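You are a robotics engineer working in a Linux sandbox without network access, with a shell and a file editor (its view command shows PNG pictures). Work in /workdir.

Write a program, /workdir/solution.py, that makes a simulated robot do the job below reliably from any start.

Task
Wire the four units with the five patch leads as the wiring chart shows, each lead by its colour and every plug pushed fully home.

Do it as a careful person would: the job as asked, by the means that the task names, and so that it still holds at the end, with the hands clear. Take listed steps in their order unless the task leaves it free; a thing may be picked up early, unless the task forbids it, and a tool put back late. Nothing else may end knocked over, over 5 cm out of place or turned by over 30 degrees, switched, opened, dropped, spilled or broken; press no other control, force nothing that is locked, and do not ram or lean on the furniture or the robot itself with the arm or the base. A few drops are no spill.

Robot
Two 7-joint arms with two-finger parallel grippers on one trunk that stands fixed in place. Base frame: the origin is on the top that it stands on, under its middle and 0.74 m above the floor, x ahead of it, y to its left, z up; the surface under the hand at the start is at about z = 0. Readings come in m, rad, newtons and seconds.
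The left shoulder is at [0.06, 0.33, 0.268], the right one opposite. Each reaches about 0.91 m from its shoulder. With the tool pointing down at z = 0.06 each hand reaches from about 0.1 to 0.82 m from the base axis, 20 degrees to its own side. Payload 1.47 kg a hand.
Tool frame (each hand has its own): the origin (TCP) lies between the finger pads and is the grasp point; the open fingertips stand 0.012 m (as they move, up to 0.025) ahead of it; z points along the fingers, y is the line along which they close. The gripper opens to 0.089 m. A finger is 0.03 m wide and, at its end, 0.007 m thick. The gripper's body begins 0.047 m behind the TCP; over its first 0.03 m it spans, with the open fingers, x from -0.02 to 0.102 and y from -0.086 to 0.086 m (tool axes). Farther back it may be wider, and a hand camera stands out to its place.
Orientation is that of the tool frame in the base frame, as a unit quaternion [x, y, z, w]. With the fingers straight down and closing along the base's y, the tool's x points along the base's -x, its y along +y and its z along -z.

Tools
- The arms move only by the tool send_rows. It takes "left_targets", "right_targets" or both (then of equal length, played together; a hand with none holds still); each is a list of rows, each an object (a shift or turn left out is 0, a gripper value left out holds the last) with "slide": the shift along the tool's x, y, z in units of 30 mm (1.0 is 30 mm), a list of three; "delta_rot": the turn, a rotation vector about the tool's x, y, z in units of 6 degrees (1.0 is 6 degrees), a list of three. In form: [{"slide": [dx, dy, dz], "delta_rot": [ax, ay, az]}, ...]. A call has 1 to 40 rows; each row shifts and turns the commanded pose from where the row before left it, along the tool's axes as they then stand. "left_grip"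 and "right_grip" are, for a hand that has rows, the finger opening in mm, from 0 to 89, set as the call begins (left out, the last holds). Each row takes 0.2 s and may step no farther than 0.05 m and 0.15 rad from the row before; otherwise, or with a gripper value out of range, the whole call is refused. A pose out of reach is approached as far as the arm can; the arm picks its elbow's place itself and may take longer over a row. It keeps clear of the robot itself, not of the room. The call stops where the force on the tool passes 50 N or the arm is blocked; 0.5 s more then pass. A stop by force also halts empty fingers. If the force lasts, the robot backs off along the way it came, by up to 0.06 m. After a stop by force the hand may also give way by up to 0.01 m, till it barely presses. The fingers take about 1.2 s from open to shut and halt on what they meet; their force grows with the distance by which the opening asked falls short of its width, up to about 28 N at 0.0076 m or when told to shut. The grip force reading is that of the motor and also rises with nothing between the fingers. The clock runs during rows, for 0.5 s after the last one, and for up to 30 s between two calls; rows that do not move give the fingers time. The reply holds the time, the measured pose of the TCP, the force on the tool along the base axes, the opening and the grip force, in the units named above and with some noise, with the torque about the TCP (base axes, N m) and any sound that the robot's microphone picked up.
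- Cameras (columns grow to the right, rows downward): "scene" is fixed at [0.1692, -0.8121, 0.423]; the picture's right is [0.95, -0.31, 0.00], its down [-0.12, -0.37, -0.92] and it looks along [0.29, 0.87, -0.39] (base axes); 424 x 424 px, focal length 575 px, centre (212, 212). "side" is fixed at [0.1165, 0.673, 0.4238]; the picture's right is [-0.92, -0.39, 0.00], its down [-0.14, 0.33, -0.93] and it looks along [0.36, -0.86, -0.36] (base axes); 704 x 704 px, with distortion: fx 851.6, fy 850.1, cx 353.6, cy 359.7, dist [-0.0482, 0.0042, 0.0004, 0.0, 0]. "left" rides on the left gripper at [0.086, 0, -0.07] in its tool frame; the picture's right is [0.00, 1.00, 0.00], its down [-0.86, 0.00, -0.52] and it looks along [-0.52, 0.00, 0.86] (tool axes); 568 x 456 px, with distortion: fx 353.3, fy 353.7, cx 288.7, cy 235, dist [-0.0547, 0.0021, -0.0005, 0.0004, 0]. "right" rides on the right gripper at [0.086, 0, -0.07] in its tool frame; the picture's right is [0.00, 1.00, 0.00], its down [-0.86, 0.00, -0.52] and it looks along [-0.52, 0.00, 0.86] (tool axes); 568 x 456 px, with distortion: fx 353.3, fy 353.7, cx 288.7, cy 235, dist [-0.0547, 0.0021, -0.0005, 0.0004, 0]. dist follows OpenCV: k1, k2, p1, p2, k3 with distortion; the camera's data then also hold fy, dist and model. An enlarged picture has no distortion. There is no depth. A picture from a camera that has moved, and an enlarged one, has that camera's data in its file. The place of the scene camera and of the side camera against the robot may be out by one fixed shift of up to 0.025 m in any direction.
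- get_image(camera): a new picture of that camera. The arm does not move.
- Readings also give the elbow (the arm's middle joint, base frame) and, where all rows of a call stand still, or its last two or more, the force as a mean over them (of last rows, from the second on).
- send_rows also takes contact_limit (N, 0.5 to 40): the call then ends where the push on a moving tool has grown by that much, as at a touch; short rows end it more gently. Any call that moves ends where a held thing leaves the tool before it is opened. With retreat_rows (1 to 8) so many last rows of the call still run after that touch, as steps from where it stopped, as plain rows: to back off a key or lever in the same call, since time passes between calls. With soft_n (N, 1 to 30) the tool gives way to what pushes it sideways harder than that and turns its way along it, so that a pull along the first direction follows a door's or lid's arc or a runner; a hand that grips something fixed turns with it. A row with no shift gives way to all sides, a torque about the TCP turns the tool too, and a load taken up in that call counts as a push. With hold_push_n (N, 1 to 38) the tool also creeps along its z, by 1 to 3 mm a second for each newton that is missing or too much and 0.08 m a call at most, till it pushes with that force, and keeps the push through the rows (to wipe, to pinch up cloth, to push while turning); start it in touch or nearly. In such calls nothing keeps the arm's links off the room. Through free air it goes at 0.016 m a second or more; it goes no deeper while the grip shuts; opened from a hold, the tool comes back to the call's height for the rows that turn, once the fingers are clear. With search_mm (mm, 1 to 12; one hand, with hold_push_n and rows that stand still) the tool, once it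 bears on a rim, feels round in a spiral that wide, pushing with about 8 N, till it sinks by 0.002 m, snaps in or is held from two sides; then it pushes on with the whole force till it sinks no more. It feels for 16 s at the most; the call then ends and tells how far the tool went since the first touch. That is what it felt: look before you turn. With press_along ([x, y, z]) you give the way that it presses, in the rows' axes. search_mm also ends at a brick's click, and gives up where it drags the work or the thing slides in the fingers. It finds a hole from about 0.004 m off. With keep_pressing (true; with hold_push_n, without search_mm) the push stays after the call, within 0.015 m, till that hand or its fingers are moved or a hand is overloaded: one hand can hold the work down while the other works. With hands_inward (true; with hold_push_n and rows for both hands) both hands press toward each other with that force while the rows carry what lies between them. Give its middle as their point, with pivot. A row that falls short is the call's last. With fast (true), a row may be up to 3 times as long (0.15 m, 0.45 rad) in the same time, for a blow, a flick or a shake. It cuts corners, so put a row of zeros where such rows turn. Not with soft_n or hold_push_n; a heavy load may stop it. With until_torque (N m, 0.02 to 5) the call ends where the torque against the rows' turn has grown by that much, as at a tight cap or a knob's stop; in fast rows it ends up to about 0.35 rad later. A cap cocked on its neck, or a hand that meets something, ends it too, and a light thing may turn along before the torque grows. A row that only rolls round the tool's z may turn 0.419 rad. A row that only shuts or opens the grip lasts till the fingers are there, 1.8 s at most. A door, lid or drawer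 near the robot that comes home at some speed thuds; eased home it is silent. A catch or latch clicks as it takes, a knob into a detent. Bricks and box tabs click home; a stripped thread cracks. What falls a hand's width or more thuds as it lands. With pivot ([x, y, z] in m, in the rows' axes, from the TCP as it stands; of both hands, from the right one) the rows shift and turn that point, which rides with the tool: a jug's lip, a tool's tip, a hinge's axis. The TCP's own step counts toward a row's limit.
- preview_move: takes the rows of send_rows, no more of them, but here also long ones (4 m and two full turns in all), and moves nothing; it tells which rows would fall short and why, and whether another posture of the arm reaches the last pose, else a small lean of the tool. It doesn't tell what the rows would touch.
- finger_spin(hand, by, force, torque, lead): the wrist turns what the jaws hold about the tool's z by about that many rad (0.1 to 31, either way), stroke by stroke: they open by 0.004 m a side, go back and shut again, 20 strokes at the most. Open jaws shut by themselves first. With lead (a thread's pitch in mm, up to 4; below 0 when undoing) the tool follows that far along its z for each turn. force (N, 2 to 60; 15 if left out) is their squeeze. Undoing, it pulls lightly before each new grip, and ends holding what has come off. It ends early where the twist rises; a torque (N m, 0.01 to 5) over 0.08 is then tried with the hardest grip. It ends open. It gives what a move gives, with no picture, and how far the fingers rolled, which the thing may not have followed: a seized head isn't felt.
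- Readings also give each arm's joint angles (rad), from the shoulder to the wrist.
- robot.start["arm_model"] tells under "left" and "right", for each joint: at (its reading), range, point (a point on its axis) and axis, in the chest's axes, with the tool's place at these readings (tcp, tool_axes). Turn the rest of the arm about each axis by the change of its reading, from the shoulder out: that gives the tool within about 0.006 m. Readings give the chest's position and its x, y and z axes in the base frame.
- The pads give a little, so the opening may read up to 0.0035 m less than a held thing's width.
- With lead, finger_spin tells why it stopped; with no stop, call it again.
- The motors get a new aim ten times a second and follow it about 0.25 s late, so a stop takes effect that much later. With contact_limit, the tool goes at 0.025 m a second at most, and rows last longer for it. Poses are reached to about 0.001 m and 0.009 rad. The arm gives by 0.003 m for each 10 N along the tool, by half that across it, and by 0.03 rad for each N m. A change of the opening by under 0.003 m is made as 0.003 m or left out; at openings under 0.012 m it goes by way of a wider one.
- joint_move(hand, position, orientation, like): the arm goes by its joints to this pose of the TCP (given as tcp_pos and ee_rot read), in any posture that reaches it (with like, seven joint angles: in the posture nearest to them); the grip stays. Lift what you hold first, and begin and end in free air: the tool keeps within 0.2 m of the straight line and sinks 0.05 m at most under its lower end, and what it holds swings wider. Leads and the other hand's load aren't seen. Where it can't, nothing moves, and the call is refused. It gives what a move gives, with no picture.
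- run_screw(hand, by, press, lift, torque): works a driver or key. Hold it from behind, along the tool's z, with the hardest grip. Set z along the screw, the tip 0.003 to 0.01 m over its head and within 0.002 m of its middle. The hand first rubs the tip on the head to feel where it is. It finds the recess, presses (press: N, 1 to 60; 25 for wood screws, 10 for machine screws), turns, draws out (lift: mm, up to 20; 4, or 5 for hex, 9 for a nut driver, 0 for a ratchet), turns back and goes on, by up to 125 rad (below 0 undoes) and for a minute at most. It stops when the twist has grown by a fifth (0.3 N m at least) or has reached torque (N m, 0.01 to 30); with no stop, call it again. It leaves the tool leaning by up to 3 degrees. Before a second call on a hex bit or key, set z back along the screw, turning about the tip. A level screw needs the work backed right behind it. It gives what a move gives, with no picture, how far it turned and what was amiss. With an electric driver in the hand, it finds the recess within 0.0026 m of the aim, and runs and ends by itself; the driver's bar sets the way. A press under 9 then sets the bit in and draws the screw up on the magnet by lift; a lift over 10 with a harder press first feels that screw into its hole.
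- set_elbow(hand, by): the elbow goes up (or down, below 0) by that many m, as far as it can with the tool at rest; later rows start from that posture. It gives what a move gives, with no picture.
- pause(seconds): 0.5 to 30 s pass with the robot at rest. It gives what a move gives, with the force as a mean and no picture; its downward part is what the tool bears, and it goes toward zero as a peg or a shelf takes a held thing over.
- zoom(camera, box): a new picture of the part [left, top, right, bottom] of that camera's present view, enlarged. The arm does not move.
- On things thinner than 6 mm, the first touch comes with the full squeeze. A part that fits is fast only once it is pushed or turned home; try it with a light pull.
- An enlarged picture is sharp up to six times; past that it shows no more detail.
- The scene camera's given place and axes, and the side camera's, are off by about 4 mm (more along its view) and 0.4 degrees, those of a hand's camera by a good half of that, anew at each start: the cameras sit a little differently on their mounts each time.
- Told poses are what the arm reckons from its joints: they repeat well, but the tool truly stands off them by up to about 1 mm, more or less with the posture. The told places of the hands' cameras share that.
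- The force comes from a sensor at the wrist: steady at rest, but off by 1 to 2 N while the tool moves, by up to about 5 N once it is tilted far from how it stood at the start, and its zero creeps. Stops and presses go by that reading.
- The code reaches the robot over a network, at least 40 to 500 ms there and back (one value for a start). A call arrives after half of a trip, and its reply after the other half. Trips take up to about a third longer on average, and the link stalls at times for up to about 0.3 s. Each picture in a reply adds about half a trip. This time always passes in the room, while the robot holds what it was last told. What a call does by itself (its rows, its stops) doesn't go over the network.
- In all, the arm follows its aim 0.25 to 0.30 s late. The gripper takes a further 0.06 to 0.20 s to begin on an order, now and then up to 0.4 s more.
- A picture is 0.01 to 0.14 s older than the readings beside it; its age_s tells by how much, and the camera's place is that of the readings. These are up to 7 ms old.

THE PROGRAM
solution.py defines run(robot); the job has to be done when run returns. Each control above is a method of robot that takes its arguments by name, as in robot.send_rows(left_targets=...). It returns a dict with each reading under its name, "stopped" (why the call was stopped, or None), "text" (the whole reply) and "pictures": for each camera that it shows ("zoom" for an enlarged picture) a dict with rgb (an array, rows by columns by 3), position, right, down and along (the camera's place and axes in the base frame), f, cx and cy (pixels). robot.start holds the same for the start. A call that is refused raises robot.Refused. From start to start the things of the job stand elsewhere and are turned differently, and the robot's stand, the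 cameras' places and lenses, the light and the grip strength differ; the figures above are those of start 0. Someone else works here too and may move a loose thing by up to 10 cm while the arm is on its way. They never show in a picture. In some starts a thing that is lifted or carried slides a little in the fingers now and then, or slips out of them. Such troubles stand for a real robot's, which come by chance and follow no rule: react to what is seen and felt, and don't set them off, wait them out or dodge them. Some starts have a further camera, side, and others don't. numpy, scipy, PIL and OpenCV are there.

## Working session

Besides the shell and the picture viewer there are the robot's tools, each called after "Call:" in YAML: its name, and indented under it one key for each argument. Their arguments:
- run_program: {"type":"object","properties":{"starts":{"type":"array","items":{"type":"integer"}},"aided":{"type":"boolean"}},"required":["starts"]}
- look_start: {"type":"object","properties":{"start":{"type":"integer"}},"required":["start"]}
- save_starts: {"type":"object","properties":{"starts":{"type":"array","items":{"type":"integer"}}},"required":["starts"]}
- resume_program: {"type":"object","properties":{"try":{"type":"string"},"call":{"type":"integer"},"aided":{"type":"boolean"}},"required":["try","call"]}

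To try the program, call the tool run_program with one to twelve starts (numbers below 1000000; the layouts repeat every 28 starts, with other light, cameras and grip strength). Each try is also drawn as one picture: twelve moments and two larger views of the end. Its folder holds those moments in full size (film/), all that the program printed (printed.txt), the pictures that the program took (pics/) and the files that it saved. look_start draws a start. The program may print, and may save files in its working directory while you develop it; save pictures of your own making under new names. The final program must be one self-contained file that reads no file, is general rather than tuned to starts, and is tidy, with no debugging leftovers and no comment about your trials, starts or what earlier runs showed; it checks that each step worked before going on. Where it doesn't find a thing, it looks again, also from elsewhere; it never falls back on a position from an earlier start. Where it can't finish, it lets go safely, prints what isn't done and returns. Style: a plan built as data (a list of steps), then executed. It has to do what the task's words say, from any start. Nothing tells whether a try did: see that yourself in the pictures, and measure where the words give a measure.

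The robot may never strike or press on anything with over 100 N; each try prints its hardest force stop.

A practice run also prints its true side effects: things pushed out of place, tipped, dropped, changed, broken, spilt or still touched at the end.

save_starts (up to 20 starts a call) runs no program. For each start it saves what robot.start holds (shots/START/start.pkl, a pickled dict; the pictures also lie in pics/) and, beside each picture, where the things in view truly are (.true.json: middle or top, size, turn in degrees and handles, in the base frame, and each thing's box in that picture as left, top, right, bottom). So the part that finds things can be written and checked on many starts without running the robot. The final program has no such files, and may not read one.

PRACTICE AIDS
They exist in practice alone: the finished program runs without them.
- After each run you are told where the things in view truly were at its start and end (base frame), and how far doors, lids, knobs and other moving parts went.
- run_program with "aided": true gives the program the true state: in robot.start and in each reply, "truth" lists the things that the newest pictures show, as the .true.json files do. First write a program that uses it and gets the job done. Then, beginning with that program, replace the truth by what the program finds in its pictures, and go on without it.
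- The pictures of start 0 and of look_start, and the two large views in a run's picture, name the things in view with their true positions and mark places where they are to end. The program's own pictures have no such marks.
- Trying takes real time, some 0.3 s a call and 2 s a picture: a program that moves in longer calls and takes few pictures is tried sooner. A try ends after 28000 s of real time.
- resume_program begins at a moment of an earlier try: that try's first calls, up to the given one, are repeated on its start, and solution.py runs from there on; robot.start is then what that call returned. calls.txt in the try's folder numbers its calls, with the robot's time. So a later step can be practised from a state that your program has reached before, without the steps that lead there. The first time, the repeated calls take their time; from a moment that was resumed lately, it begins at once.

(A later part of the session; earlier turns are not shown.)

Call:
run_program:
  starts: [0]
  aided: true

```text
start 0: the program ran to its end; ended at 487 s after 228 calls; force stops 1, the hardest at 50 N; side effects: none; picture: runs/010_start0/film.png
truly, at the start (base frame, m): orange patch lead middle [0.298, 0.093, 0.003]; orange patch plug middle [0.419, 0.118, 0.007], turned -104.0 degrees; orange patch plug middle [0.403, 0.054, 0.007], turned -104.0 degrees; green patch lead middle [0.254, -0.092, 0.003]; green patch plug middle [0.368, -0.124, 0.007], turned -122.0 degrees; green patch plug middle [0.333, -0.18, 0.007], turned -122.0 degrees; yellow patch lead middle [0.238, 0.158, 0.003]; yellow patch plug middle [0.349, 0.201, 0.007], turned -85.0 degrees; yellow patch plug middle [0.355, 0.135, 0.007], turned -85.0 degrees; blue patch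 lead middle [0.27, -0.319, 0.003]; blue patch plug middle [0.374, -0.262, 0.007], turned -77.0 degrees; blue patch plug middle [0.389, -0.326, 0.007], turned -77.0 degrees; red patch lead middle [0.318, -0.121, 0.009]; red patch plug middle [0.409, -0.046, 0.007], turned -67.0 degrees; red patch plug middle [0.434, -0.107, 0.007], turned -67.0 degrees; wiring chart middle [0.647, -0.05, 0.148], turned -90.0 degrees
truly, at the end (base frame, m): orange patch lead middle [0.384, 0.073, 0.032]; orange patch plug middle [0.45, 0.178, 0.036], turned -88.0 degrees; orange patch plug middle [0.45, 0.108, 0.036], turned -89.0 degrees; green patch lead middle [0.351, 0.015, 0.018]; green patch plug middle [0.45, -0.044, 0.036], turned -90.0 degrees; green patch plug middle [0.45, 0.064, 0.036], turned -89.0 degrees; yellow patch lead middle [0.381, -0.06, 0.03]; yellow patch plug middle [0.45, 0.02, 0.036], turned -90.0 degrees; yellow patch plug middle [0.45, -0.195, 0.036], turned 73.0 degrees; blue patch lead middle [0.342, -0.163, 0.018]; blue patch plug middle [0.451, -0.088, 0.036], turned -90.0 degrees; blue patch plug middle [0.451, -0.24, 0.036], turned -90.0 degrees; red patch lead middle [0.352, -0.19, 0.029]; red patch plug middle [0.45, -0.132, 0.036], turned 91.0 degrees; red patch plug middle [0.451, -0.284, 0.036], turned 90.0 degrees; brass thumb nut middle [0.297, 0.379, 0.009], turned -90.0 degrees
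ap -1.7 [-7.   0.  20.1] pitch -0.4 [0.  0.1 0.3]
[160] == Step(action='plug_in', colour='red', tries=1, blocked=False) 326.4
[164] loose {'red': [(426, 12, np.float64(6.3), 10), (450, -15, np.float64(7.1), -76)], 'yellow': [(351, 135, np.float64(6.8), 5), (345, 201, np.float64(6.8), 8)]}
[166] take red [426.3  12.5   6.3] 10.3 pitch -0.3 again [ 3.1 -0.1  0. ] -0.4 0.77 Grasp(setback=0.006, opening=0.018000000000000002, height=0.0195)
[170] aim [-3.2  0.  19.7] pitch 1.3 ring [-1.4  0.1  0. ] 0.35
[172]   entered 4.5 [-9.5  0.1 -0.1] [-1.   0.2 -0.2] 
[173]   pushed 19 left 9.6 -> -1.9 [-1.3  0.3 -0.3] snap stopped in row 14 (right hand): the forc
[174]   gap -2.1 [-3.4  0.  20. ] pitch 1.2 [-1.3  0.3 -0.3]
[175] == Step(action='plug_in', colour='red', tries=1, blocked=False) 359.1
[179] loose {'red': [(445, -3, np.float64(7.0), -18)], 'yellow': [(351, 135, np.float64(7.1), 5), (345, 201, np.float64(6.8), 8)]}
[181] take red [444.9  -2.7   7. ] -18.0 pitch 1.1 again [-0.3 -0.2  0. ] 0.0 1.0 Grasp(setback=0.014, opening=0.022, height=0.0195)
[185] aim [-13.4  -0.   19.6] pitch -0.1 ring [-0.2  0.2  0. ] 0.36
[187]   entered 4.1 [-9.9  0.3  0.1] [-2.3 -1.  -1. ] 
[188]   pushed 19 left 10.0 -> -1.1 [-1.  -0.5  0.1] snap stopped in row 13 (right hand): the forc
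[189]   gap -1.6 [-13.8  -0.   20. ] pitch -1.3 [-1.  -0.5  0.1]
[190] == Step(action='plug_in', colour='yellow', tries=1, blocked=False) 396.9
[195] loose {'yellow': [(346, 201, np.float64(5.6), 5), (352, 135, np.float64(5.8), 5)]}
[197] take yellow [346.4 200.8   5.6] 5.0 pitch 0.7 again [ 0.3 -0.   0. ] 0.1 1.0 Grasp(setback=0.006, opening=0.022, height=0.0195)
[201] aim [-6.2  0.  19.7] pitch -0.4 ring [ 0.5 -0.2  0. ] 0.33
[203]   entered 4.0 [-10.   -0.1   0.3] [-3.5  0.6  1.5] 
[204]   pushed 19 left 10.0 -> 0.1 [ 7.  -3.8 -3.1] snap stopped in row 10 (left hand): the force
[207]   gap 0.2 [-6.1  0.  19.8] pitch -0.1 [2.7 0.4 0.3]
[208] == Step(action='plug_in', colour='yellow', tries=1, blocked=False) 435.9
[213] loose {'yellow': [(372, 128, np.float64(5.5), 54)]}
[215] take yellow [371.5 128.3   5.5] 54.4 pitch 2.8 again [0.4 0.1 0. ] 0.1 1.0 Grasp(setback=0.006, opening=0.022, height=0.0195)
[219] aim [-5.6 -0.  19.8] pitch -2.4 ring [-1.  0.  0.] 0.39
[221]   entered 4.7 [-9.3  0.2 -0.3] [-3.  -1.3  1.7] 
[222]   pushed 19 left 9.3 -> -0.6 [ 7.   0.8 -4.3] snap stopped in row 10 (right hand): the forc
[225]   gap -0.6 [-5.6 -0.  20. ] pitch -2.1 [ 1.3 -1.2  0.9]
real 553 cpu 10 pictures 72
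```

```bash
cd /workdir && ls && wc -l src/* && cat runs/010_start0/printed.txt | head -300
```

```text
base.py
build.sh
pics
runs
shots
solution.py
src
start0
tmp
  264 src/10_vision.py
  284 src/20_find.py
  142 src/30_arms.py
  436 src/40_job.py
   49 src/90_main.py
 1175 total
[13] mounts {'right': array([-0.2, -0.5, -2. ]), 'left': array([-0.2, -0.9, -2.1])}
[24] rack [[ 460.14   459.958  459.843  459.729  459.562  459.448  459.334  459.168  459.054  458.94 ]
 [ 178.522  108.404   64.367   20.284  -43.731  -87.597 -131.655 -195.584 -239.499 -283.461]] -0.14888164590629355
[33] loose {'red': [(430, -108, np.float64(6.2), 22), (405, -47, np.float64(6.3), 22)], 'orange': [(398, 56, np.float64(6.1), -14), (415, 119, np.float64(6.3), -14)], 'yellow': [(351, 135, np.float64(6.3), 5), (345, 200, np.float64(6.8), 5)], 'green': [(365, -122, np.float64(6.2), -32), (329, -178, np.float64(6.4), -32)], 'blue': [(370, -262, np.float64(5.7), 13), (385, -327, np.float64(6.7), 13)]}
[33] == Step(action='plug_in', colour='orange', tries=1, blocked=False) 55.1
[37] loose {'red': [(406, -48, np.float64(6.3), 21), (431, -108, np.float64(6.8), 23)], 'orange': [(399, 56, np.float64(6.7), -14), (416, 119, np.float64(6.6), -14)], 'yellow': [(352, 135, np.float64(6.3), 5), (346, 201, np.float64(6.0), 5)], 'green': [(365, -122, np.float64(6.2), -32), (329, -178, np.float64(6.4), -32)], 'blue': [(370, -262, np.float64(5.7), 13), (385, -327, np.float64(6.7), 13)]}
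[39] take orange [415.7 119.3   6.6] -14.4 pitch 0.7 again [ 0.4 -0.1  0. ] 0.1 1.0 Grasp(setback=0.006, opening=0.022, height=0.0195)
[43] aim [-5.7  0.  19.9] pitch -0.3 ring [-0.6 -0.2  0. ] 0.35
[45]   entered 4.6 [-9.4 -0.1 -0.2] [-3.2  0.4  2.3] 
[46]   pushed 19 left 9.4 -> 3.6 [-0.9  0.2  0.9] None stopped in row 8 (left hand): the force 
[47]   gap 3.4 [-5.8  0.  20. ] pitch -0.4 [-0.9  0.2  0.9]
[48]   pushed 25 left 3.4 -> -1.8 [-0.7  0.   0.3] snap stopped in row 13 (left hand): the force
[49]   gap -1.9 [-5.9  0.  20.2] pitch -2.5 [-0.7  0.   0.3]
[50] == Step(action='plug_in', colour='orange', tries=1, blocked=False) 87.5
[54] loose {'red': [(406, -48, np.float64(6.5), 22), (431, -109, np.float64(6.7), 21)], 'orange': [(402, 57, np.float64(7.6), -28)], 'yellow': [(346, 200, np.float64(6.9), 4), (352, 135, np.float64(7.0), 5)], 'green': [(365, -123, np.float64(6.3), -34), (329, -178, np.float64(6.4), -32)], 'blue': [(370, -262, np.float64(5.7), 13), (385, -327, np.float64(6.7), 13)]}
[56] take orange [402.3  56.7   7.6] -28.1 pitch -1.1 again [-0.4  0.2  0. ] -0.3 1.0 Grasp(setback=0.006, opening=0.022, height=0.0195)
[60] aim [-6.4  0.  19.4] pitch -0.3 ring [-0.1 -0.3  0. ] 0.35
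[62]   entered 3.4 [-10.6   0.   -0.3] [-4.2  1.4  2.1] 
[63]   pushed 19 left 10.6 -> -1.1 [-0.6  0.7  0. ] snap stopped in row 13 (left hand): the force
[64]   gap -1.3 [-6.6  0.  19.6] pitch -0.8 [-0.6  0.7  0. ]
[65] == Step(action='plug_in', colour='green', tries=1, blocked=False) 116.5
[70] loose {'red': [(430, -108, np.float64(6.5), 23), (405, -47, np.float64(6.6), 23)], 'yellow': [(346, 200, np.float64(6.9), 4), (352, 135, np.float64(7.0), 5)], 'green': [(364, -122, np.float64(6.4), -31), (329, -178, np.float64(6.4), -32)], 'blue': [(370, -262, np.float64(6.1), 13), (385, -326, np.float64(6.4), 11)]}
[72] take green [ 329.4 -177.9    6.4] -31.6 pitch -1.1 again [ 0.2 -0.3 -0. ] -0.7 0.81 Grasp(setback=0.006, opening=0.022, height=0.0225)
[79] lay down at [ 0.34  -0.004  0.007] 0.0
[82] plug_in green: the green plug lies oddly in the fingers
[83] == Step(action='plug_in', colour='green', tries=2, blocked=False) 159.6
[88] loose {'red': [(433, -41, np.float64(6.7), -27), (424, -18, np.float64(7.4), 12)], 'yellow': [(352, 134, np.float64(7.2), 6), (346, 200, np.float64(7.3), 6)], 'green': [(360, -22, np.float64(7.5), 13), (366, -106, np.float64(6.4), -59)], 'blue': [(370, -262, np.float64(6.1), 13), (385, -326, np.float64(6.4), 11)]}
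[90] take green [360.3 -21.8   7.5] 13.4 pitch -2.2 again [ 0.5 -0.3 -0. ] -1.1 0.96 Grasp(setback=0.006, opening=0.022, height=0.0225)
[93] plug_in green: the lead caught on something: stopped in row 15 (left hand): the force on the tool passed its limit at 50 N (the readings are from after the stop); the commanded pose is now the measured one
[94] == Step(action='plug_in', colour='green', tries=3, blocked=False) 192.6
[98] loose {'red': [(432, 12, np.float64(7.5), 15)], 'yellow': [(352, 134, np.float64(7.2), 6), (346, 200, np.float64(7.3), 6)], 'green': [(354, -76, np.float64(6.9), -76), (406, 35, np.float64(6.4), 13)], 'blue': [(371, -263, np.float64(6.6), 11), (385, -328, np.float64(6.7), 10)]}
[100] take green [405.8  35.5   6.4] 13.5 pitch -4.8 again [ 0.5 -0.4 -0. ] -1.5 0.98 Grasp(setback=0.006, opening=0.022, height=0.0195)
[104] aim [-6.2 -0.  19.2] pitch 1.7 ring [ 0.2 -0.4  0. ] 0.39
[106]   entered 4.4 [-9.6 -0.  -0.3] [-2.8 -0.6  1.3] 
[107]   pushed 19 left 9.6 -> -1.2 [ 5.5 -2.1 -3.5] snap stopped in row 13 (left hand): the force
[111]   gap -1.2 [-6.1 -0.  19.2] pitch 1.8 [0.6 0.5 0.8]
[112] == Step(action='plug_in', colour='green', tries=1, blocked=False) 224.7
[116] loose {'red': [(432, 12, np.float64(7.1), 13), (451, -15, np.float64(7.3), -78)], 'yellow': [(352, 134, np.float64(7.2), 7), (346, 200, np.float64(7.3), 6)], 'green': [(356, -69, np.float64(6.2), -81)], 'blue': [(371, -263, np.float64(6.7), 12), (385, -328, np.float64(6.7), 10)]}
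[118] take green [355.9 -69.2   6.2] -80.8 pitch 1.8 again [ 0.3  0.2 -0. ] -0.3 0.89 Grasp(setback=0.006, opening=0.022, height=0.0195)
[122] aim [-6.5  0.  19.8] pitch -0.8 ring [ 0.7 -0.4  0. ] 0.33
[124]   entered 4.6 [-9.4  0.2  0.5] [-2.9  1.9  1. ] 
[125]   pushed 19 left 9.5 -> -0.5 [ 6.  -3.2 -3.2] snap stopped in row 11 (left hand): the force
[128]   gap -0.7 [-6.8  0.  20.1] pitch -0.9 [ 2.6  1.2 -0.2]
[129] == Step(action='plug_in', colour='blue', tries=1, blocked=False) 258.3
[134] loose {'red': [(432, 12, np.float64(7.1), 13), (451, -15, np.float64(7.3), -78)], 'yellow': [(352, 134, np.float64(7.2), 7), (346, 200, np.float64(7.3), 6)], 'blue': [(371, -262, np.float64(6.1), 13), (385, -327, np.float64(5.6), 13)]}
[136] take blue [ 370.6 -262.1    6.1] 13.3 pitch 1.6 again [ 0.1  0.1 -0. ] -0.5 1.0 Grasp(setback=0.006, opening=0.022, height=0.0195)
[140] aim [-6.   0.  19.9] pitch -0.1 ring [-1.   0.2  0. ] 0.32
[142]   entered 4.1 [-9.9  0.1 -0.5] [-3.  -1.5  0.4] 
[143]   pushed 19 left 9.8 -> -1.4 [-2.  -0.7  0.4] snap stopped in row 14 (right hand): the forc
[144]   gap -1.5 [-6.1  0.  20.1] pitch -0.1 [-2.  -0.7  0.4]
[145] == Step(action='plug_in', colour='blue', tries=1, blocked=False) 295.9
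[149] loose {'red': [(432, 12, np.float64(7.1), 13), (451, -15, np.float64(7.3), -78)], 'yellow': [(352, 134, np.float64(7.2), 7), (346, 200, np.float64(7.3), 6)], 'blue': [(390, -312, np.float64(6.3), -52)]}
[151] take blue [ 389.9 -312.2    6.3] -52.0 pitch 1.0 again [ 0.3 -0.1 -0. ] -0.0 1.0 Grasp(setback=0.006, opening=0.022, height=0.0195)
[155] aim [-6.8  0.  19.8] pitch -0.3 ring [-0.5  0.2  0. ] 0.36
[157]   entered 4.9 [-9.1  0.5 -0. ] [-3.  -0.9  1.4] 
[158]   pushed 19 left 9.1 -> -1.4 [0.  0.1 0.3] snap stopped in row 13 (right hand): the forc
[159]   gap -1.7 [-7.   0.  20.1] pitch -0.4 [0.  0.1 0.3]
[160] == Step(action='plug_in', colour='red', tries=1, blocked=False) 326.4
[164] loose {'red': [(426, 12, np.float64(6.3), 10), (450, -15, np.float64(7.1), -76)], 'yellow': [(351, 135, np.float64(6.8), 5), (345, 201, np.float64(6.8), 8)]}
[166] take red [426.3  12.5   6.3] 10.3 pitch -0.3 again [ 3.1 -0.1  0. ] -0.4 0.77 Grasp(setback=0.006, opening=0.018000000000000002, height=0.0195)
[170] aim [-3.2  0.  19.7] pitch 1.3 ring [-1.4  0.1  0. ] 0.35
[172]   entered 4.5 [-9.5  0.1 -0.1] [-1.   0.2 -0.2] 
[173]   pushed 19 left 9.6 -> -1.9 [-1.3  0.3 -0.3] snap stopped in row 14 (right hand): the forc
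[174]   gap -2.1 [-3.4  0.  20. ] pitch 1.2 [-1.3  0.3 -0.3]
[175] == Step(action='plug_in', colour='red', tries=1, blocked=False) 359.1
[179] loose {'red': [(445, -3, np.float64(7.0), -18)], 'yellow': [(351, 135, np.float64(7.1), 5), (345, 201, np.float64(6.8), 8)]}
[181] take red [444.9  -2.7   7. ] -18.0 pitch 1.1 again [-0.3 -0.2  0. ] 0.0 1.0 Grasp(setback=0.014, opening=0.022, height=0.0195)
[185] aim [-13.4  -0.   19.6] pitch -0.1 ring [-0.2  0.2  0. ] 0.36
[187]   entered 4.1 [-9.9  0.3  0.1] [-2.3 -1.  -1. ] 
[188]   pushed 19 left 10.0 -> -1.1 [-1.  -0.5  0.1] snap stopped in row 13 (right hand): the forc
[189]   gap -1.6 [-13.8  -0.   20. ] pitch -1.3 [-1.  -0.5  0.1]
[190] == Step(action='plug_in', colour='yellow', tries=1, blocked=False) 396.9
[195] loose {'yellow': [(346, 201, np.float64(5.6), 5), (352, 135, np.float64(5.8), 5)]}
[197] take yellow [346.4 200.8   5.6] 5.0 pitch 0.7 again [ 0.3 -0.   0. ] 0.1 1.0 Grasp(setback=0.006, opening=0.022, height=0.0195)
[201] aim [-6.2  0.  19.7] pitch -0.4 ring [ 0.5 -0.2  0. ] 0.33
[203]   entered 4.0 [-10.   -0.1   0.3] [-3.5  0.6  1.5] 
[204]   pushed 19 left 10.0 -> 0.1 [ 7.  -3.8 -3.1] snap stopped in row 10 (left hand): the force
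[207]   gap 0.2 [-6.1  0.  19.8] pitch -0.1 [2.7 0.4 0.3]
[208] == Step(action='plug_in', colour='yellow', tries=1, blocked=False) 435.9
[213] loose {'yellow': [(372, 128, np.float64(5.5), 54)]}
[215] take yellow [371.5 128.3   5.5] 54.4 pitch 2.8 again [0.4 0.1 0. ] 0.1 1.0 Grasp(setback=0.006, opening=0.022, height=0.0195)
[219] aim [-5.6 -0.  19.8] pitch -2.4 ring [-1.  0.  0.] 0.39
[221]   entered 4.7 [-9.3  0.2 -0.3] [-3.  -1.3  1.7] 
[222]   pushed 19 left 9.3 -> -0.6 [ 7.   0.8 -4.3] snap stopped in row 10 (right hand): the forc
[225]   gap -0.6 [-5.6 -0.  20. ] pitch -2.1 [ 1.3 -1.2  0.9]
real 553 cpu 10 pictures 72
```

```bash
cd /workdir && cat src/10_vision.py src/20_find.py
```

```text
"""Wire the four units with the five patch leads as the wiring chart shows.

The hands' cameras find the sockets, read the chart and find the plugs. From these a plan is built, one
step for each lead. Each plug is taken from above, measured in the fingers, pushed home and checked.
"""
import itertools
from collections import Counter, deque
from dataclasses import dataclass

import cv2
import numpy as np
from scipy.ndimage import gaussian_filter1d, map_coordinates
from scipy.optimize import least_squares
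from scipy.signal import find_peaks
from scipy.spatial.transform import Rotation

MM = 1e-3
DEG = np.pi / 180
UP = np.array([0.0, 0.0, 1.0])
SIDE = {"left": 1, "right": -1}

# The labels of pixels: a lead's colour (by its hue in degrees), dark, plain or hidden.
HUES = {"red": (-14, 10), "orange": (15, 36), "yellow": (44, 66), "green": (115, 160), "blue": (205, 240)}
COLOURS = list(HUES)
DARK = len(COLOURS)
PLAIN = DARK + 1
HIDDEN = -1

# A lead. A plug's frame lies in the middle of its body, with x along the pin.
BODY_HALF = np.array([13.0, 7.0, 7.0]) * MM
BODY_ROUND = 2.5 * MM
PIN_LENGTH = 14 * MM
BOOT_END = -23 * MM
BOOT_RADII = (4.45 * MM, 2.8 * MM)
CORD_RADIUS = 2 * MM
CORD_LENGTH = 0.36

# The units.
SOCKET_HEIGHT = 36 * MM
RING_RADIUS = 2.5 * MM
UNIT_HEIGHT = 58 * MM
UNIT_DEPTH = 75 * MM
UNIT_MARGIN = 28 * MM

# The gripper, in the tool frame.
CAMERA_MOUNT = np.array([0.0854, 0.0, -0.0696])
CAMERA_AXES = np.array([[0.0, 1.0, 0.0], [-0.8561, 0.0, -0.5168], [-0.5168, 0.0, 0.8561]])
FINGER_HALF = 15 * MM
OPEN_TIP = 11.3 * MM
SHUT_TIP = 24.7 * MM


class Trouble(Exception):
    """A step did not work."""


# ---------------------------------------------------------------- geometry

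def unit(v):
    return v / np.linalg.norm(v, axis=-1, keepdims=True)


def wrap(angle):
    return (angle + np.pi) % (2 * np.pi) - np.pi


def turn(axis, angle):
    return Rotation.from_euler(axis, angle).as_matrix()


def heading(yaw):
    return np.stack([np.cos(yaw), np.sin(yaw), np.zeros_like(yaw)], -1)


def grid(*axes):
    return np.stack(np.meshgrid(*axes, indexing="ij"), -1).reshape(-1, len(axes))


def apart(a, b):
    """The level distance between points."""
    return np.linalg.norm((np.asarray(a) - b)[..., :2], axis=-1)


@dataclass(eq=False)
class Pose:
    p: np.ndarray
    R: np.ndarray

    def __matmul__(self, other):
        return Pose(self.p + self.R @ other.p, self.R @ other.R)

    def inverse(self):
        return Pose(-self.R.T @ self.p, self.R.T)

    def apply(self, points):
        return np.asarray(points) @ self.R.T + self.p

    def shifted(self, shift):
        return Pose(self.p + shift, self.R)

    def at_height(self, z):
        return self.shifted((z - self.p[2]) * UP)

    def nudged(self, change):
        """This pose, shifted and turned along its own axes."""
        return self @ Pose(np.asarray(change[:3], float), Rotation.from_rotvec(change[3:]).as_matrix())

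    @property
    def yaw(self):
        return np.arctan2(-self.R[0, 1], self.R[1, 1])

    @property
    def tilt(self):
        """Of a tool: how far its fingers lean forward."""
        return np.arctan2(self.R[:, 2] @ heading(self.yaw), -self.R[2, 2])


def level_pose(p, yaw):
    return Pose(np.array(p, float), turn("z", yaw))


def tool_pose(p, yaw=0.0, tilt=0.0):
    """The tool pointing down with its camera behind it, headed along yaw, its fingers leaning forward by tilt."""
    return Pose(np.array(p, float), turn("z", yaw) @ turn("y", np.pi - tilt))


def body_points():
    around = np.unique(unit(grid(*[np.linspace(0, 1, 3)] * 3)[1:]).round(6), axis=0)
    corner = BODY_HALF - BODY_ROUND + BODY_ROUND * around
    return np.vstack([corner * signs for signs in itertools.product((-1, 1), repeat=3)])


def ring_points(x, radius, count=16):
    angle = np.arange(count) * 2 * np.pi / count
    return np.c_[np.full(count, x), radius * np.cos(angle), radius * np.sin(angle)]


BODY = body_points()
BOOT = np.vstack([ring_points(-BODY_HALF[0], BOOT_RADII[0]), ring_points(BOOT_END, BOOT_RADII[1])])
PIN_TIP = np.array([BODY_HALF[0] + PIN_LENGTH, 0, 0])


# ---------------------------------------------------------------- pictures

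def table_colour(rgb):
    pixels = rgb.reshape(-1, 3)[::7].astype(np.float32)
    high, low = pixels.max(1), pixels.min(1)
    pale = (high - low < 0.36 * high) & (high > 0.5 * np.percentile(high, 95))
    return np.median(pixels[pale] if pale.any() else pixels, axis=0) + 1e-3


def sample(image, pixels):
    if image.ndim == 3:
        return np.stack([sample(image[..., channel], pixels) for channel in range(3)], -1)
    return map_coordinates(image, [pixels[..., 1], pixels[..., 0]], order=1, mode="nearest")


class View:
    """A picture from a hand's camera, balanced on the table's colour, with a label for each pixel."""

    def __init__(self, picture, tcp, mount, white=None):
        u, _, vt = np.linalg.svd(np.array([picture[axis] for axis in ("right", "down", "along")], float))
        self.R = u @ vt
        self.tool = Pose(np.array(tcp, float), self.R.T @ CAMERA_AXES)
        self.p = self.tool.apply(mount)
        self.f = np.array([picture["f"], picture.get("fy", picture["f"])], float)
        self.centre = np.array([picture["cx"], picture["cy"]], float)
        self.dist = np.array(picture.get("dist", np.zeros(5)), float)
        self.white = table_colour(picture["rgb"]) if white is None else white
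        self.rgb = cv2.GaussianBlur((picture["rgb"] / self.white).astype(np.float32), (0, 0), 0.6)
        hue, saturation, self.value = cv2.split(cv2.cvtColor(self.rgb, cv2.COLOR_RGB2HSV))
        self.paleness = self.rgb.min(2)
        hue = (hue + 60) % 360 - 60
        vivid = (saturation > 0.42) & (self.value * saturation > 0.17)
        self.labels = np.where(self.value < 0.42, DARK, PLAIN).astype(np.int8)
        for index, (low, high) in enumerate(HUES.values()):
            self.labels[vivid & (hue > low) & (hue < high)] = index

    def project(self, points):
        local = (np.asarray(points) - self.p) @ self.R.T
        xy = np.clip(local[..., :2] / np.maximum(local[..., 2:], 1e-3), -1.5, 1.5)
        x, y = xy[..., 0], xy[..., 1]
        k1, k2, p1, p2, k3 = self.dist
        r2 = x * x + y * y
        radial = 1 + r2 * (k1 + r2 * (k2 + r2 * k3))
        bent = np.stack([x * radial + 2 * p1 * x * y + p2 * (r2 + 2 * x * x),
                         y * radial + p1 * (r2 + 2 * y * y) + 2 * p2 * x * y], -1)
        return bent * self.f + self.centre

    def back_project(self, pixels, z):
        """The points at this height that these pixels show."""
        matrix = np.array([[self.f[0], 0, self.centre[0]], [0, self.f[1], self.centre[1]], [0, 0, 1]])
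        xy = cv2.undistortPoints(np.asarray(pixels, float).reshape(-1, 1, 2), matrix, self.dist)[:, 0]
        rays = np.c_[xy, np.ones(len(xy))] @ self.R
        return self.p + rays * (z - self.p[2]) / np.minimum(rays[:, 2:], -1e-3)

    def scale(self, point):
        """Pixels per metre at that point."""
        return self.f[0] / max((point - self.p) @ self.R[2], 0.01)

    def label_of(self, pixels):
        u, v = np.rint(pixels[..., 0]).astype(int), np.rint(pixels[..., 1]).astype(int)
        height, width = self.labels.shape
        inside = (u >= 0) & (u < width) & (v >= 0) & (v < height)
        return np.where(inside, self.labels[np.clip(v, 0, height - 1), np.clip(u, 0, width - 1)], HIDDEN)

    def label_at(self, points):
        return self.label_of(self.project(points))

    def hull(self, points):
        return cv2.convexHull(self.project(points).astype(np.float32))

    def hide(self, points):
        """Leave out what the convex solid with these corners covers."""
        cv2.fillConvexPoly(self.labels, np.rint(self.hull(points)).astype(np.int32), HIDDEN)

    def hide_fingers(self, opening):
        tip = SHUT_TIP if opening < 0.06 else OPEN_TIP + 2 * MM
        across = (-FINGER_HALF - MM, FINGER_HALF + MM)
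        for side in (-1, 1):
            pad = grid(across, side * (opening / 2 + np.array([-MM, 15 * MM])), (tip + MM, tip - 42 * MM))
            link = grid(across, side * (opening / 2 + np.array([0, 55 * MM])), [tip - 70 * MM])
            self.hide(self.tool.apply(pad))
            self.hide(self.tool.apply(np.vstack([pad[1::2], link])))


def share(views, points, labels, unseen=0.0):
    """The part of these points (along the last axis but one) that shows any of the labels, where they are seen."""
    found = np.array([view.label_at(points) for view in views])
    seen = (found != HIDDEN).sum((0, -1))
    return np.where(seen > points.shape[-2] / 2, np.isin(found, labels).sum((0, -1)) / np.maximum(seen, 1), unseen)


def find_mount(pictures, opening):
    """Where a camera truly sits on its gripper, from the outlines of the open fingers in its pictures; or None."""
    picture = dict(pictures[0], rgb=np.max([each["rgb"] for each in pictures], axis=0))
    picture.update(zip(("right", "down", "along"), CAMERA_AXES))
    view = View(picture, np.zeros(3), CAMERA_MOUNT)
    marks = []
    for side in (-1, 1):
        y = side * opening / 2
        marks += [([x, y, OPEN_TIP], [1, 0, 0], [0, 0, 1]) for x in np.linspace(-9, 10, 12) * MM]
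        marks += [([-FINGER_HALF, y, z], [0, 0, 1], [-1, 0, 0]) for z in np.linspace(-18, 6, 16) * MM]
        marks += [([FINGER_HALF, y + side * out, OPEN_TIP], [0, 1, 0], [1, 0, 1])
                  for out in np.linspace(3.4, 5.6, 6) * MM]
    points, along, outward = (np.array(column, float) for column in zip(*marks))
    shift = np.zeros(3)
    for reach in (24, 8, 3):
        pixels = view.project(points - shift)
        normals = unit(view.project(points - shift + along * MM) - pixels)[:, ::-1] * [-1, 1]
        normals *= np.sign(((view.project(points - shift + outward * MM) - pixels) * normals).sum(1))[:, None]
        lines = pixels[:, None] + np.arange(-reach - 3, reach + 3.1, 0.25)[:, None] * normals[:, None]
        profiles = sample(view.value, lines)
        on_finger = np.maximum.accumulate(profiles, 1)[:, :-22] < 0.42
        rise = gaussian_filter1d(profiles, 3, axis=1, order=1)[:, 11:-11] * on_finger
        found = rise.max(1) > 0.012
        if found.mean() < 0.5:
            return None
        edges = lines[np.arange(len(lines)), rise.argmax(1) + 11]
        fit = least_squares(lambda x: ((view.project(points - x * MM) - edges) * normals).sum(1)[found],
                            shift / MM, loss="cauchy", f_scale=0.5)
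        shift = fit.x * MM
    return CAMERA_MOUNT + shift if np.median(abs(fit.fun)) < 0.7 else None


# ---------------------------------------------------------------- the units and the chart

@dataclass
class Rack:
    """The row of units: its sockets from left to right, and the way into them."""
    sockets: np.ndarray
    yaw: float

    def seat(self, socket):
        """The pose of a plug that is home in this socket."""
        return level_pose(self.sockets[socket] - BODY_HALF[0] * heading(self.yaw), self.yaw)

    def depth(self, points):
        """How far these points lie beyond the units' faces."""
        return (points - self.sockets.mean(0)) @ heading(self.yaw)

    def solid(self, count=2):
        length = apart(self.sockets[0], self.sockets[-1])
        box = grid(np.linspace(0, UNIT_DEPTH, 2 + count // 8), np.linspace(-UNIT_MARGIN, length + UNIT_MARGIN, count),
                   (0, UNIT_HEIGHT))
        return level_pose(self.sockets[-1] * [1, 1, 0], self.yaw).apply(box)


def ring_scores(view, centres):
    """How much a socket, a pale ring round a dark hole, stands out at each of these places."""
    ring, hole, face = (sample(view.paleness, view.project(centres[:, None] + ring_points(0, radius, count)))
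                        for radius, count in ((RING_RADIUS, 16), (0.8 * MM, 4), (4.6 * MM, 16)))
    ring = ring.reshape(-1, 8, 2).mean(2)
    around = np.maximum(hole.max(1), 0.7 * face.mean(1))
    return (ring.min(1) + ring.mean(1)) / 2 - around - 1.5 * face.std(1)


def best_ring(view, near, reach):
    """The best socket within reach of a point, at that point's height, and its score."""
    for step, span in ((0.5 * MM, reach), (0.1 * MM, 0.5 * MM)):
        offsets = np.arange(-span, span + step / 2, step)
        centres = near + grid(offsets, offsets, [0])
        scores = ring_scores(view, centres)
        near = centres[scores.argmax()]
    return near, scores.max()


def find_rings(view):
    """Places at the sockets' height where the view shows something like a socket."""
    hollow = cv2.GaussianBlur(cv2.morphologyEx(view.paleness, cv2.MORPH_BLACKHAT, np.ones((7, 7))), (0, 0), 1.2)
    peaks = (hollow == cv2.dilate(hollow, np.ones((5, 5)))) & (hollow > 0.03) & (view.labels != HIDDEN)
    places = view.back_project(np.argwhere(peaks)[:, ::-1], SOCKET_HEIGHT)
    places = places[apart(places, view.p) < 0.33]
    rings = [best_ring(view, place, 1.5 * MM) for place in places[ring_scores(view, places) > -0.1]]
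    return [place for place, score in rings if score > 0.04]


def crossing(eyes, targets):
    """The point nearest to the lines of sight from these eyes to these targets."""
    rays = unit(targets - eyes)
    across = np.eye(3) - rays[:, :, None] * rays[:, None, :]
    return np.linalg.solve(across.sum(0), (across @ eyes[:, :, None]).sum(0))[:, 0]


def find_rack(views, count):
    """The straight row of that many sockets, each seen in two views or more; or None."""
    rings = sorted(((place, view.p) for view in views for place in find_rings(view)), key=lambda ring: -ring[0][1])
    if len(rings) < 2 * count:
        return None
    places, eyes = (np.array(column) for column in zip(*rings))
    rows = {tuple(np.flatnonzero(abs((places - place) @ heading(yaw)) < 3 * MM))
            for place in places for yaw in np.arange(-8, 8.1, 0.25) * DEG}
    for row in map(np.array, sorted(rows, key=len, reverse=True)):
        groups = np.split(row, np.flatnonzero(np.diff(places[row, 1]) < -9 * MM) + 1)
        groups = [group for group in groups if np.ptp(eyes[group, 1]) > 0.03]
        if len(groups) != count:
            continue
        sockets = np.array([crossing(eyes[group], places[group]) for group in groups])
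        if np.diff(sockets[:, 1]).max() < -0.025 and abs(sockets[:, 2] - SOCKET_HEIGHT).max() < 10 * MM:
            slope, offset = np.polyfit(sockets[:, 1], sockets[:, 0], 1)
            y = sockets[:, 1]
            return Rack(np.c_[offset + slope * y, y, np.full(count, SOCKET_HEIGHT)], -np.arctan(slope))
    return None


def chart_colours(view):
    """The colours of the lines that leave the chart's terminals, from left to right; none if in doubt."""
    votes = Counter()
    for row in view.labels[:, ::-1]:
        runs = [(label, len(list(run))) for label, run in itertools.groupby(row)]
        lines = tuple(COLOURS[label] for label, length in runs if 0 <= label < DARK and length <= 9)
        if sorted(lines) == sorted(COLOURS * 2):
            votes[lines] += 1
    if not votes or max(votes.values()) < max(4, 0.7 * votes.total()):
        return ()
    return votes.most_common(1)[0][0]


# ---------------------------------------------------------------- plugs and cords

ON_BODY = grid((-10, -5, 0, 5, 10), (-4.5, 0, 4.5), [2]) * MM
ON_BOOT = grid((-16.5, -19, -21), (-1.5, 1.5), [0.5]) * MM
ON_CORD = grid((-27, -31), [0], [-0.5]) * MM
BESIDE = np.vstack([grid((-9, 0, 9), (-13.5, 13.5), [0]), grid([20], (-4, 4), [0]), grid([-21], (-8, 8), [0])]) * MM
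LYING = np.array([4 * MM, 4 * MM, 0.7 * MM, 5 * DEG, 4 * DEG, 12 * DEG])
SEATED = np.array([4 * MM, 1 * MM, 0.3 * MM, 5 * DEG, 0.5 * DEG, 0.5 * DEG])


def outline(view, pose, shape, count):
    """Points of a convex shape on its outline in the view, with the outward normals in the picture."""
    pixels = view.project(pose.apply(shape))
    start = cv2.convexHull(pixels.astype(np.float32), returnPoints=False)[:, 0]
    end = np.roll(start, -1)
    edges = pixels[end] - pixels[start]
    lengths = np.linalg.norm(edges, axis=1) + 1e-9
    along = (np.arange(count) + 0.5) / count * lengths.sum()
    k = np.searchsorted(np.cumsum(lengths), along)
    part = (1 - (np.cumsum(lengths)[k] - along) / lengths[k])[:, None]
    points = shape[start[k]] * (1 - part) + shape[end[k]] * part
    normals = edges[k][:, ::-1] * [1, -1] / lengths[k][:, None]
    outward = ((pixels[start[k]] - pixels.mean(0)) * normals).sum(1) > 0
    return points, np.where(outward[:, None], normals, -normals)


def match_edges(view, pose, shape, label, others, reach, count):
    """Where the outline of a shape truly lies: the nearest step, along each normal, from its label to any other.
    Returns the shape's points, the normals, the edges found, and how many points could be seen at all."""
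    points, normals = outline(view, pose, shape, count)
    pixels = view.project(pose.apply(points))
    scale = view.scale(pose.p)
    hull = view.hull(pose.apply(others))
    free = np.array([cv2.pointPolygonTest(hull, (float(u), float(v)), True) < -0.3 * MM * scale for u, v in pixels])
    free &= view.label_of(pixels) != HIDDEN
    points, normals, pixels = points[free], normals[free], pixels[free]
    step = max(0.25, 0.04 * MM * scale)
    rim = int(max(1.5, 0.7 * MM * scale) / step)
    half = int(reach * scale / step) + rim
    offsets = np.arange(-half, half + 1) * step
    lines = pixels[:, None] + offsets[:, None] * normals[:, None]
    labels = view.label_of(lines)
    total = np.cumsum(np.where(labels == HIDDEN, 0.5, labels == label), axis=1)
    contrast = (2 * total[:, rim:-rim] - total[:, :-2 * rim] - total[:, 2 * rim:]) / rim
    best = np.argmax(contrast - 0.3 * abs(offsets[rim:-rim]) / (reach * scale), axis=1)
    rows = np.arange(len(best))
    found = contrast[rows, best] > 0.7
    colours = sample(view.rgb, lines[rows[:, None], best[:, None] + np.arange(2 * rim + 1)])
    change = colours[:, -1:] - colours[:, :1]
    beyond = ((colours - colours[:, :1]) * change).sum(2) / ((change * change).sum(2) + 1e-6)
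    middle = offsets[best] + step * ((1 - np.clip(beyond, 0, 1)).sum(1) - 0.5)
    edges = pixels + middle[:, None] * normals
    return points[found], normals[found], edges[found], len(found)


def fit_plug(views, colour, guess, freedom):
    """Lay the outlines of a plug's body and boot on the views. freedom is how far each of the guess's
    six coordinates may be out. Returns the pose and the share of the body's outline that agrees with it."""
    views = [view for view in views if (view.label_at(guess.apply(ON_BODY)) != HIDDEN).mean() > 0.3]
    if not views:
        return guess, 0.0
    change = np.zeros(6)
    for reach in np.array([4, 2, 1.2]) * MM:
        pose = guess.nudged(change * freedom)
        bodies = [(view, *match_edges(view, pose, BODY, COLOURS.index(colour), BOOT, reach, 60)) for view in views]
        boots = [(view, *match_edges(view, pose, BOOT, DARK, BODY * 0.9, reach, 20)) for view in views]

        def misses(x, matches):
            trial = guess.nudged(x * freedom)
            return np.concatenate([((view.project(trial.apply(points)) - edges) * normals).sum(1) / view.scale(pose.p)
                                   for view, points, normals, edges, _ in matches])

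        def residuals(x):
            miss = misses(x, bodies + boots) / (0.25 * reach)
            return np.r_[np.sign(miss) * np.sqrt(np.log1p(miss ** 2)), x]

        change = least_squares(residuals, change, max_nfev=12).x
    agreement = (abs(misses(change, bodies)) < 0.9 * MM).sum() / max(30, sum(body[-1] for body in bodies))
    return guess.nudged(change * freedom), agreement


def plug_scores(views, colour, places, yaws):
    """How well a plug lying flat at each place, with each yaw, explains the views."""
    label = COLOURS.index(colour)

    def part(marks, wanted, unseen):
        turned = np.array([marks @ turn("z", yaw).T for yaw in yaws])
        return share(views, places[:, None, None] + turned, wanted, unseen)

    return (0.5 * part(ON_BODY, label, 0) + 0.35 * part(ON_BOOT, DARK, 0.5) + 0.15 * part(ON_CORD, label, 0.5)
            - 0.5 * part(BESIDE, label, 0.2))


def find_plugs(views, colour, rack):
    """The loose plugs of this colour in the views, the clearest first."""
    places = []
    for view in views:
        size = max(3, round(8 * MM * view.f[0] / view.p[2]))
        dense = cv2.blur((view.labels == COLOURS.index(colour)).astype(np.float32), (size, size)) > 0.75
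        if dense.any():
            places.append(view.back_project(np.argwhere(dense)[::3, ::-1], BODY_HALF[2]))
    if not places:
        return []
    places = np.unique(np.rint(np.vstack(places)[:, :2] / (3 * MM)), axis=0) * 3 * MM
    places = np.c_[places, np.full(len(places), BODY_HALF[2])]
    places = places[(rack.depth(places) < UNIT_DEPTH) & (apart(places, rack.sockets.mean(0)) < 0.5)]
    yaws = np.arange(-180, 180, 12) * DEG
    scores = plug_scores(views, colour, places, yaws)
    plugs = []
    for _ in range(4):
        if not scores.size or scores.max() < 0.5:
            break
        place, yaw = np.unravel_index(scores.argmax(), scores.shape)
        pose, agreement = fit_plug(views, colour, level_pose(places[place], yaws[yaw]), LYING)
        scores[apart(places, places[place]) < 13 * MM] = 0
        if agreement > 0.45 and all(apart(pose.p, other.p) > 12 * MM for other in plugs):
            plugs.append(pose)
    return plugs[:2]


def trace_cord(views, colour, plug, length=0.15, step=5 * MM):
    """Level poses along a plug's cord, from the boot on, each headed toward the plug."""
    label = COLOURS.index(colour)
    others = [other for other in range(DARK) if other != label]
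    options = grid(np.arange(-32, 33, 4) * DEG, np.arange(2, 19, 4) * MM)
    path = [level_pose(plug.apply([BOOT_END, 0, 0]), plug.yaw)]
    while len(path) * step < length:
        here = path[-1]
        starts = np.c_[np.tile(here.p[:2], (len(options), 1)), options[:, 1]]
        points = starts[:, None] - heading(here.yaw + options[:, :1]) * np.arange(3, 20, 2)[:, None] * MM
        wide = np.concatenate([points + aside * here.R[:, 1] for aside in (-1.2 * MM, 0, 1.2 * MM)], axis=1)
        own = share(views, wide, label)
        scores = own + 0.5 * share(views, wide, others) - 0.15 * abs(options[:, 0]) - 6 * options[:, 1]
        best = scores.argmax()
        if scores[best] < 0.3:
            break
        yaw = here.yaw + options[best, 0]
        path.append(level_pose(starts[best] - step * heading(yaw), yaw))
    return path[1:]


def measure_held(view, colour, expected):
    """The pose of the plug in the fingers, from four edges along it: both ends of the boot and of the body."""
    ray = unit(expected.p - view.p)
    onward = unit(np.cross(expected.R[:, 1], -ray))
    step = 0.05 * MM
    steps = np.arange(-32 * MM, 28 * MM, step)

    def line(aside):
        return view.project(expected.p + aside * expected.R[:, 1] + steps[:, None] * onward)

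    def edges(aside):
        colours = np.mean([sample(view.rgb, line(side * aside)) for side in (-1, 1)], axis=0)
        slope = np.linalg.norm(gaussian_filter1d(colours, 4, axis=0, order=1), axis=1) * MM / step
        return steps[find_peaks(slope, height=0.25, prominence=0.2)[0]]

    def nearest(candidates, place):
        if not len(candidates) or abs(candidates - place).min() > 1.2 * MM:
            raise Trouble(f"the {colour} plug is not seen in the fingers")
        return candidates[abs(candidates - place).argmin()]

    def ends(aside, label, near):
        inside = view.label_of(line(aside)) == label
        bounds = steps[np.flatnonzero(np.diff(np.r_[False, inside[:-1], False]))].reshape(-1, 2)
        bounds = bounds[np.diff(bounds)[:, 0] > 3 * MM]
        if not len(bounds):
            raise Trouble(f"the {colour} plug is not seen in the fingers")
        return bounds[abs(bounds.mean(1) - near).argmin()]

    boot = [nearest(edges(0.6 * MM), end) for end in ends(0, DARK, -10 * MM)]
    rear = nearest(edges(5.2 * MM), ends(5.2 * MM, COLOURS.index(colour), boot[1] + 5 * MM)[0])
    fronts = [edge for edge in edges(3.6 * MM) if edge > boot[1] + 10 * MM]
    corner = (BODY_HALF - BODY_ROUND) * [1, 0, 1]
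    marks = np.array([[BOOT_END, 0, CORD_RADIUS], [-BODY_HALF[0], 0, BOOT_RADII[0]], -corner, corner])

    def pose_at(x):
        return expected.nudged([x[0] * MM, 0, x[1] * MM, 0, x[2] * DEG, 0])

    def residuals(x, front):
        rays = pose_at(x).apply(marks) - view.p
        seen = [*boot, rear + BODY_ROUND - 0.1 * MM, front - BODY_ROUND]
        misses = rays @ onward / (rays @ ray) * np.linalg.norm(expected.p - view.p) - seen
        return np.r_[misses / (0.15 * MM), x / [2.5, 0.6, 6]]

    fits = [least_squares(residuals, np.zeros(3), args=[front]) for front in fronts]
    fit = min(fits, key=lambda each: each.cost, default=None)
    if fit is None or abs(fit.fun[:4]).max() > 5:
        raise Trouble(f"the {colour} plug lies oddly in the fingers")
    return pose_at(fit.x)
```

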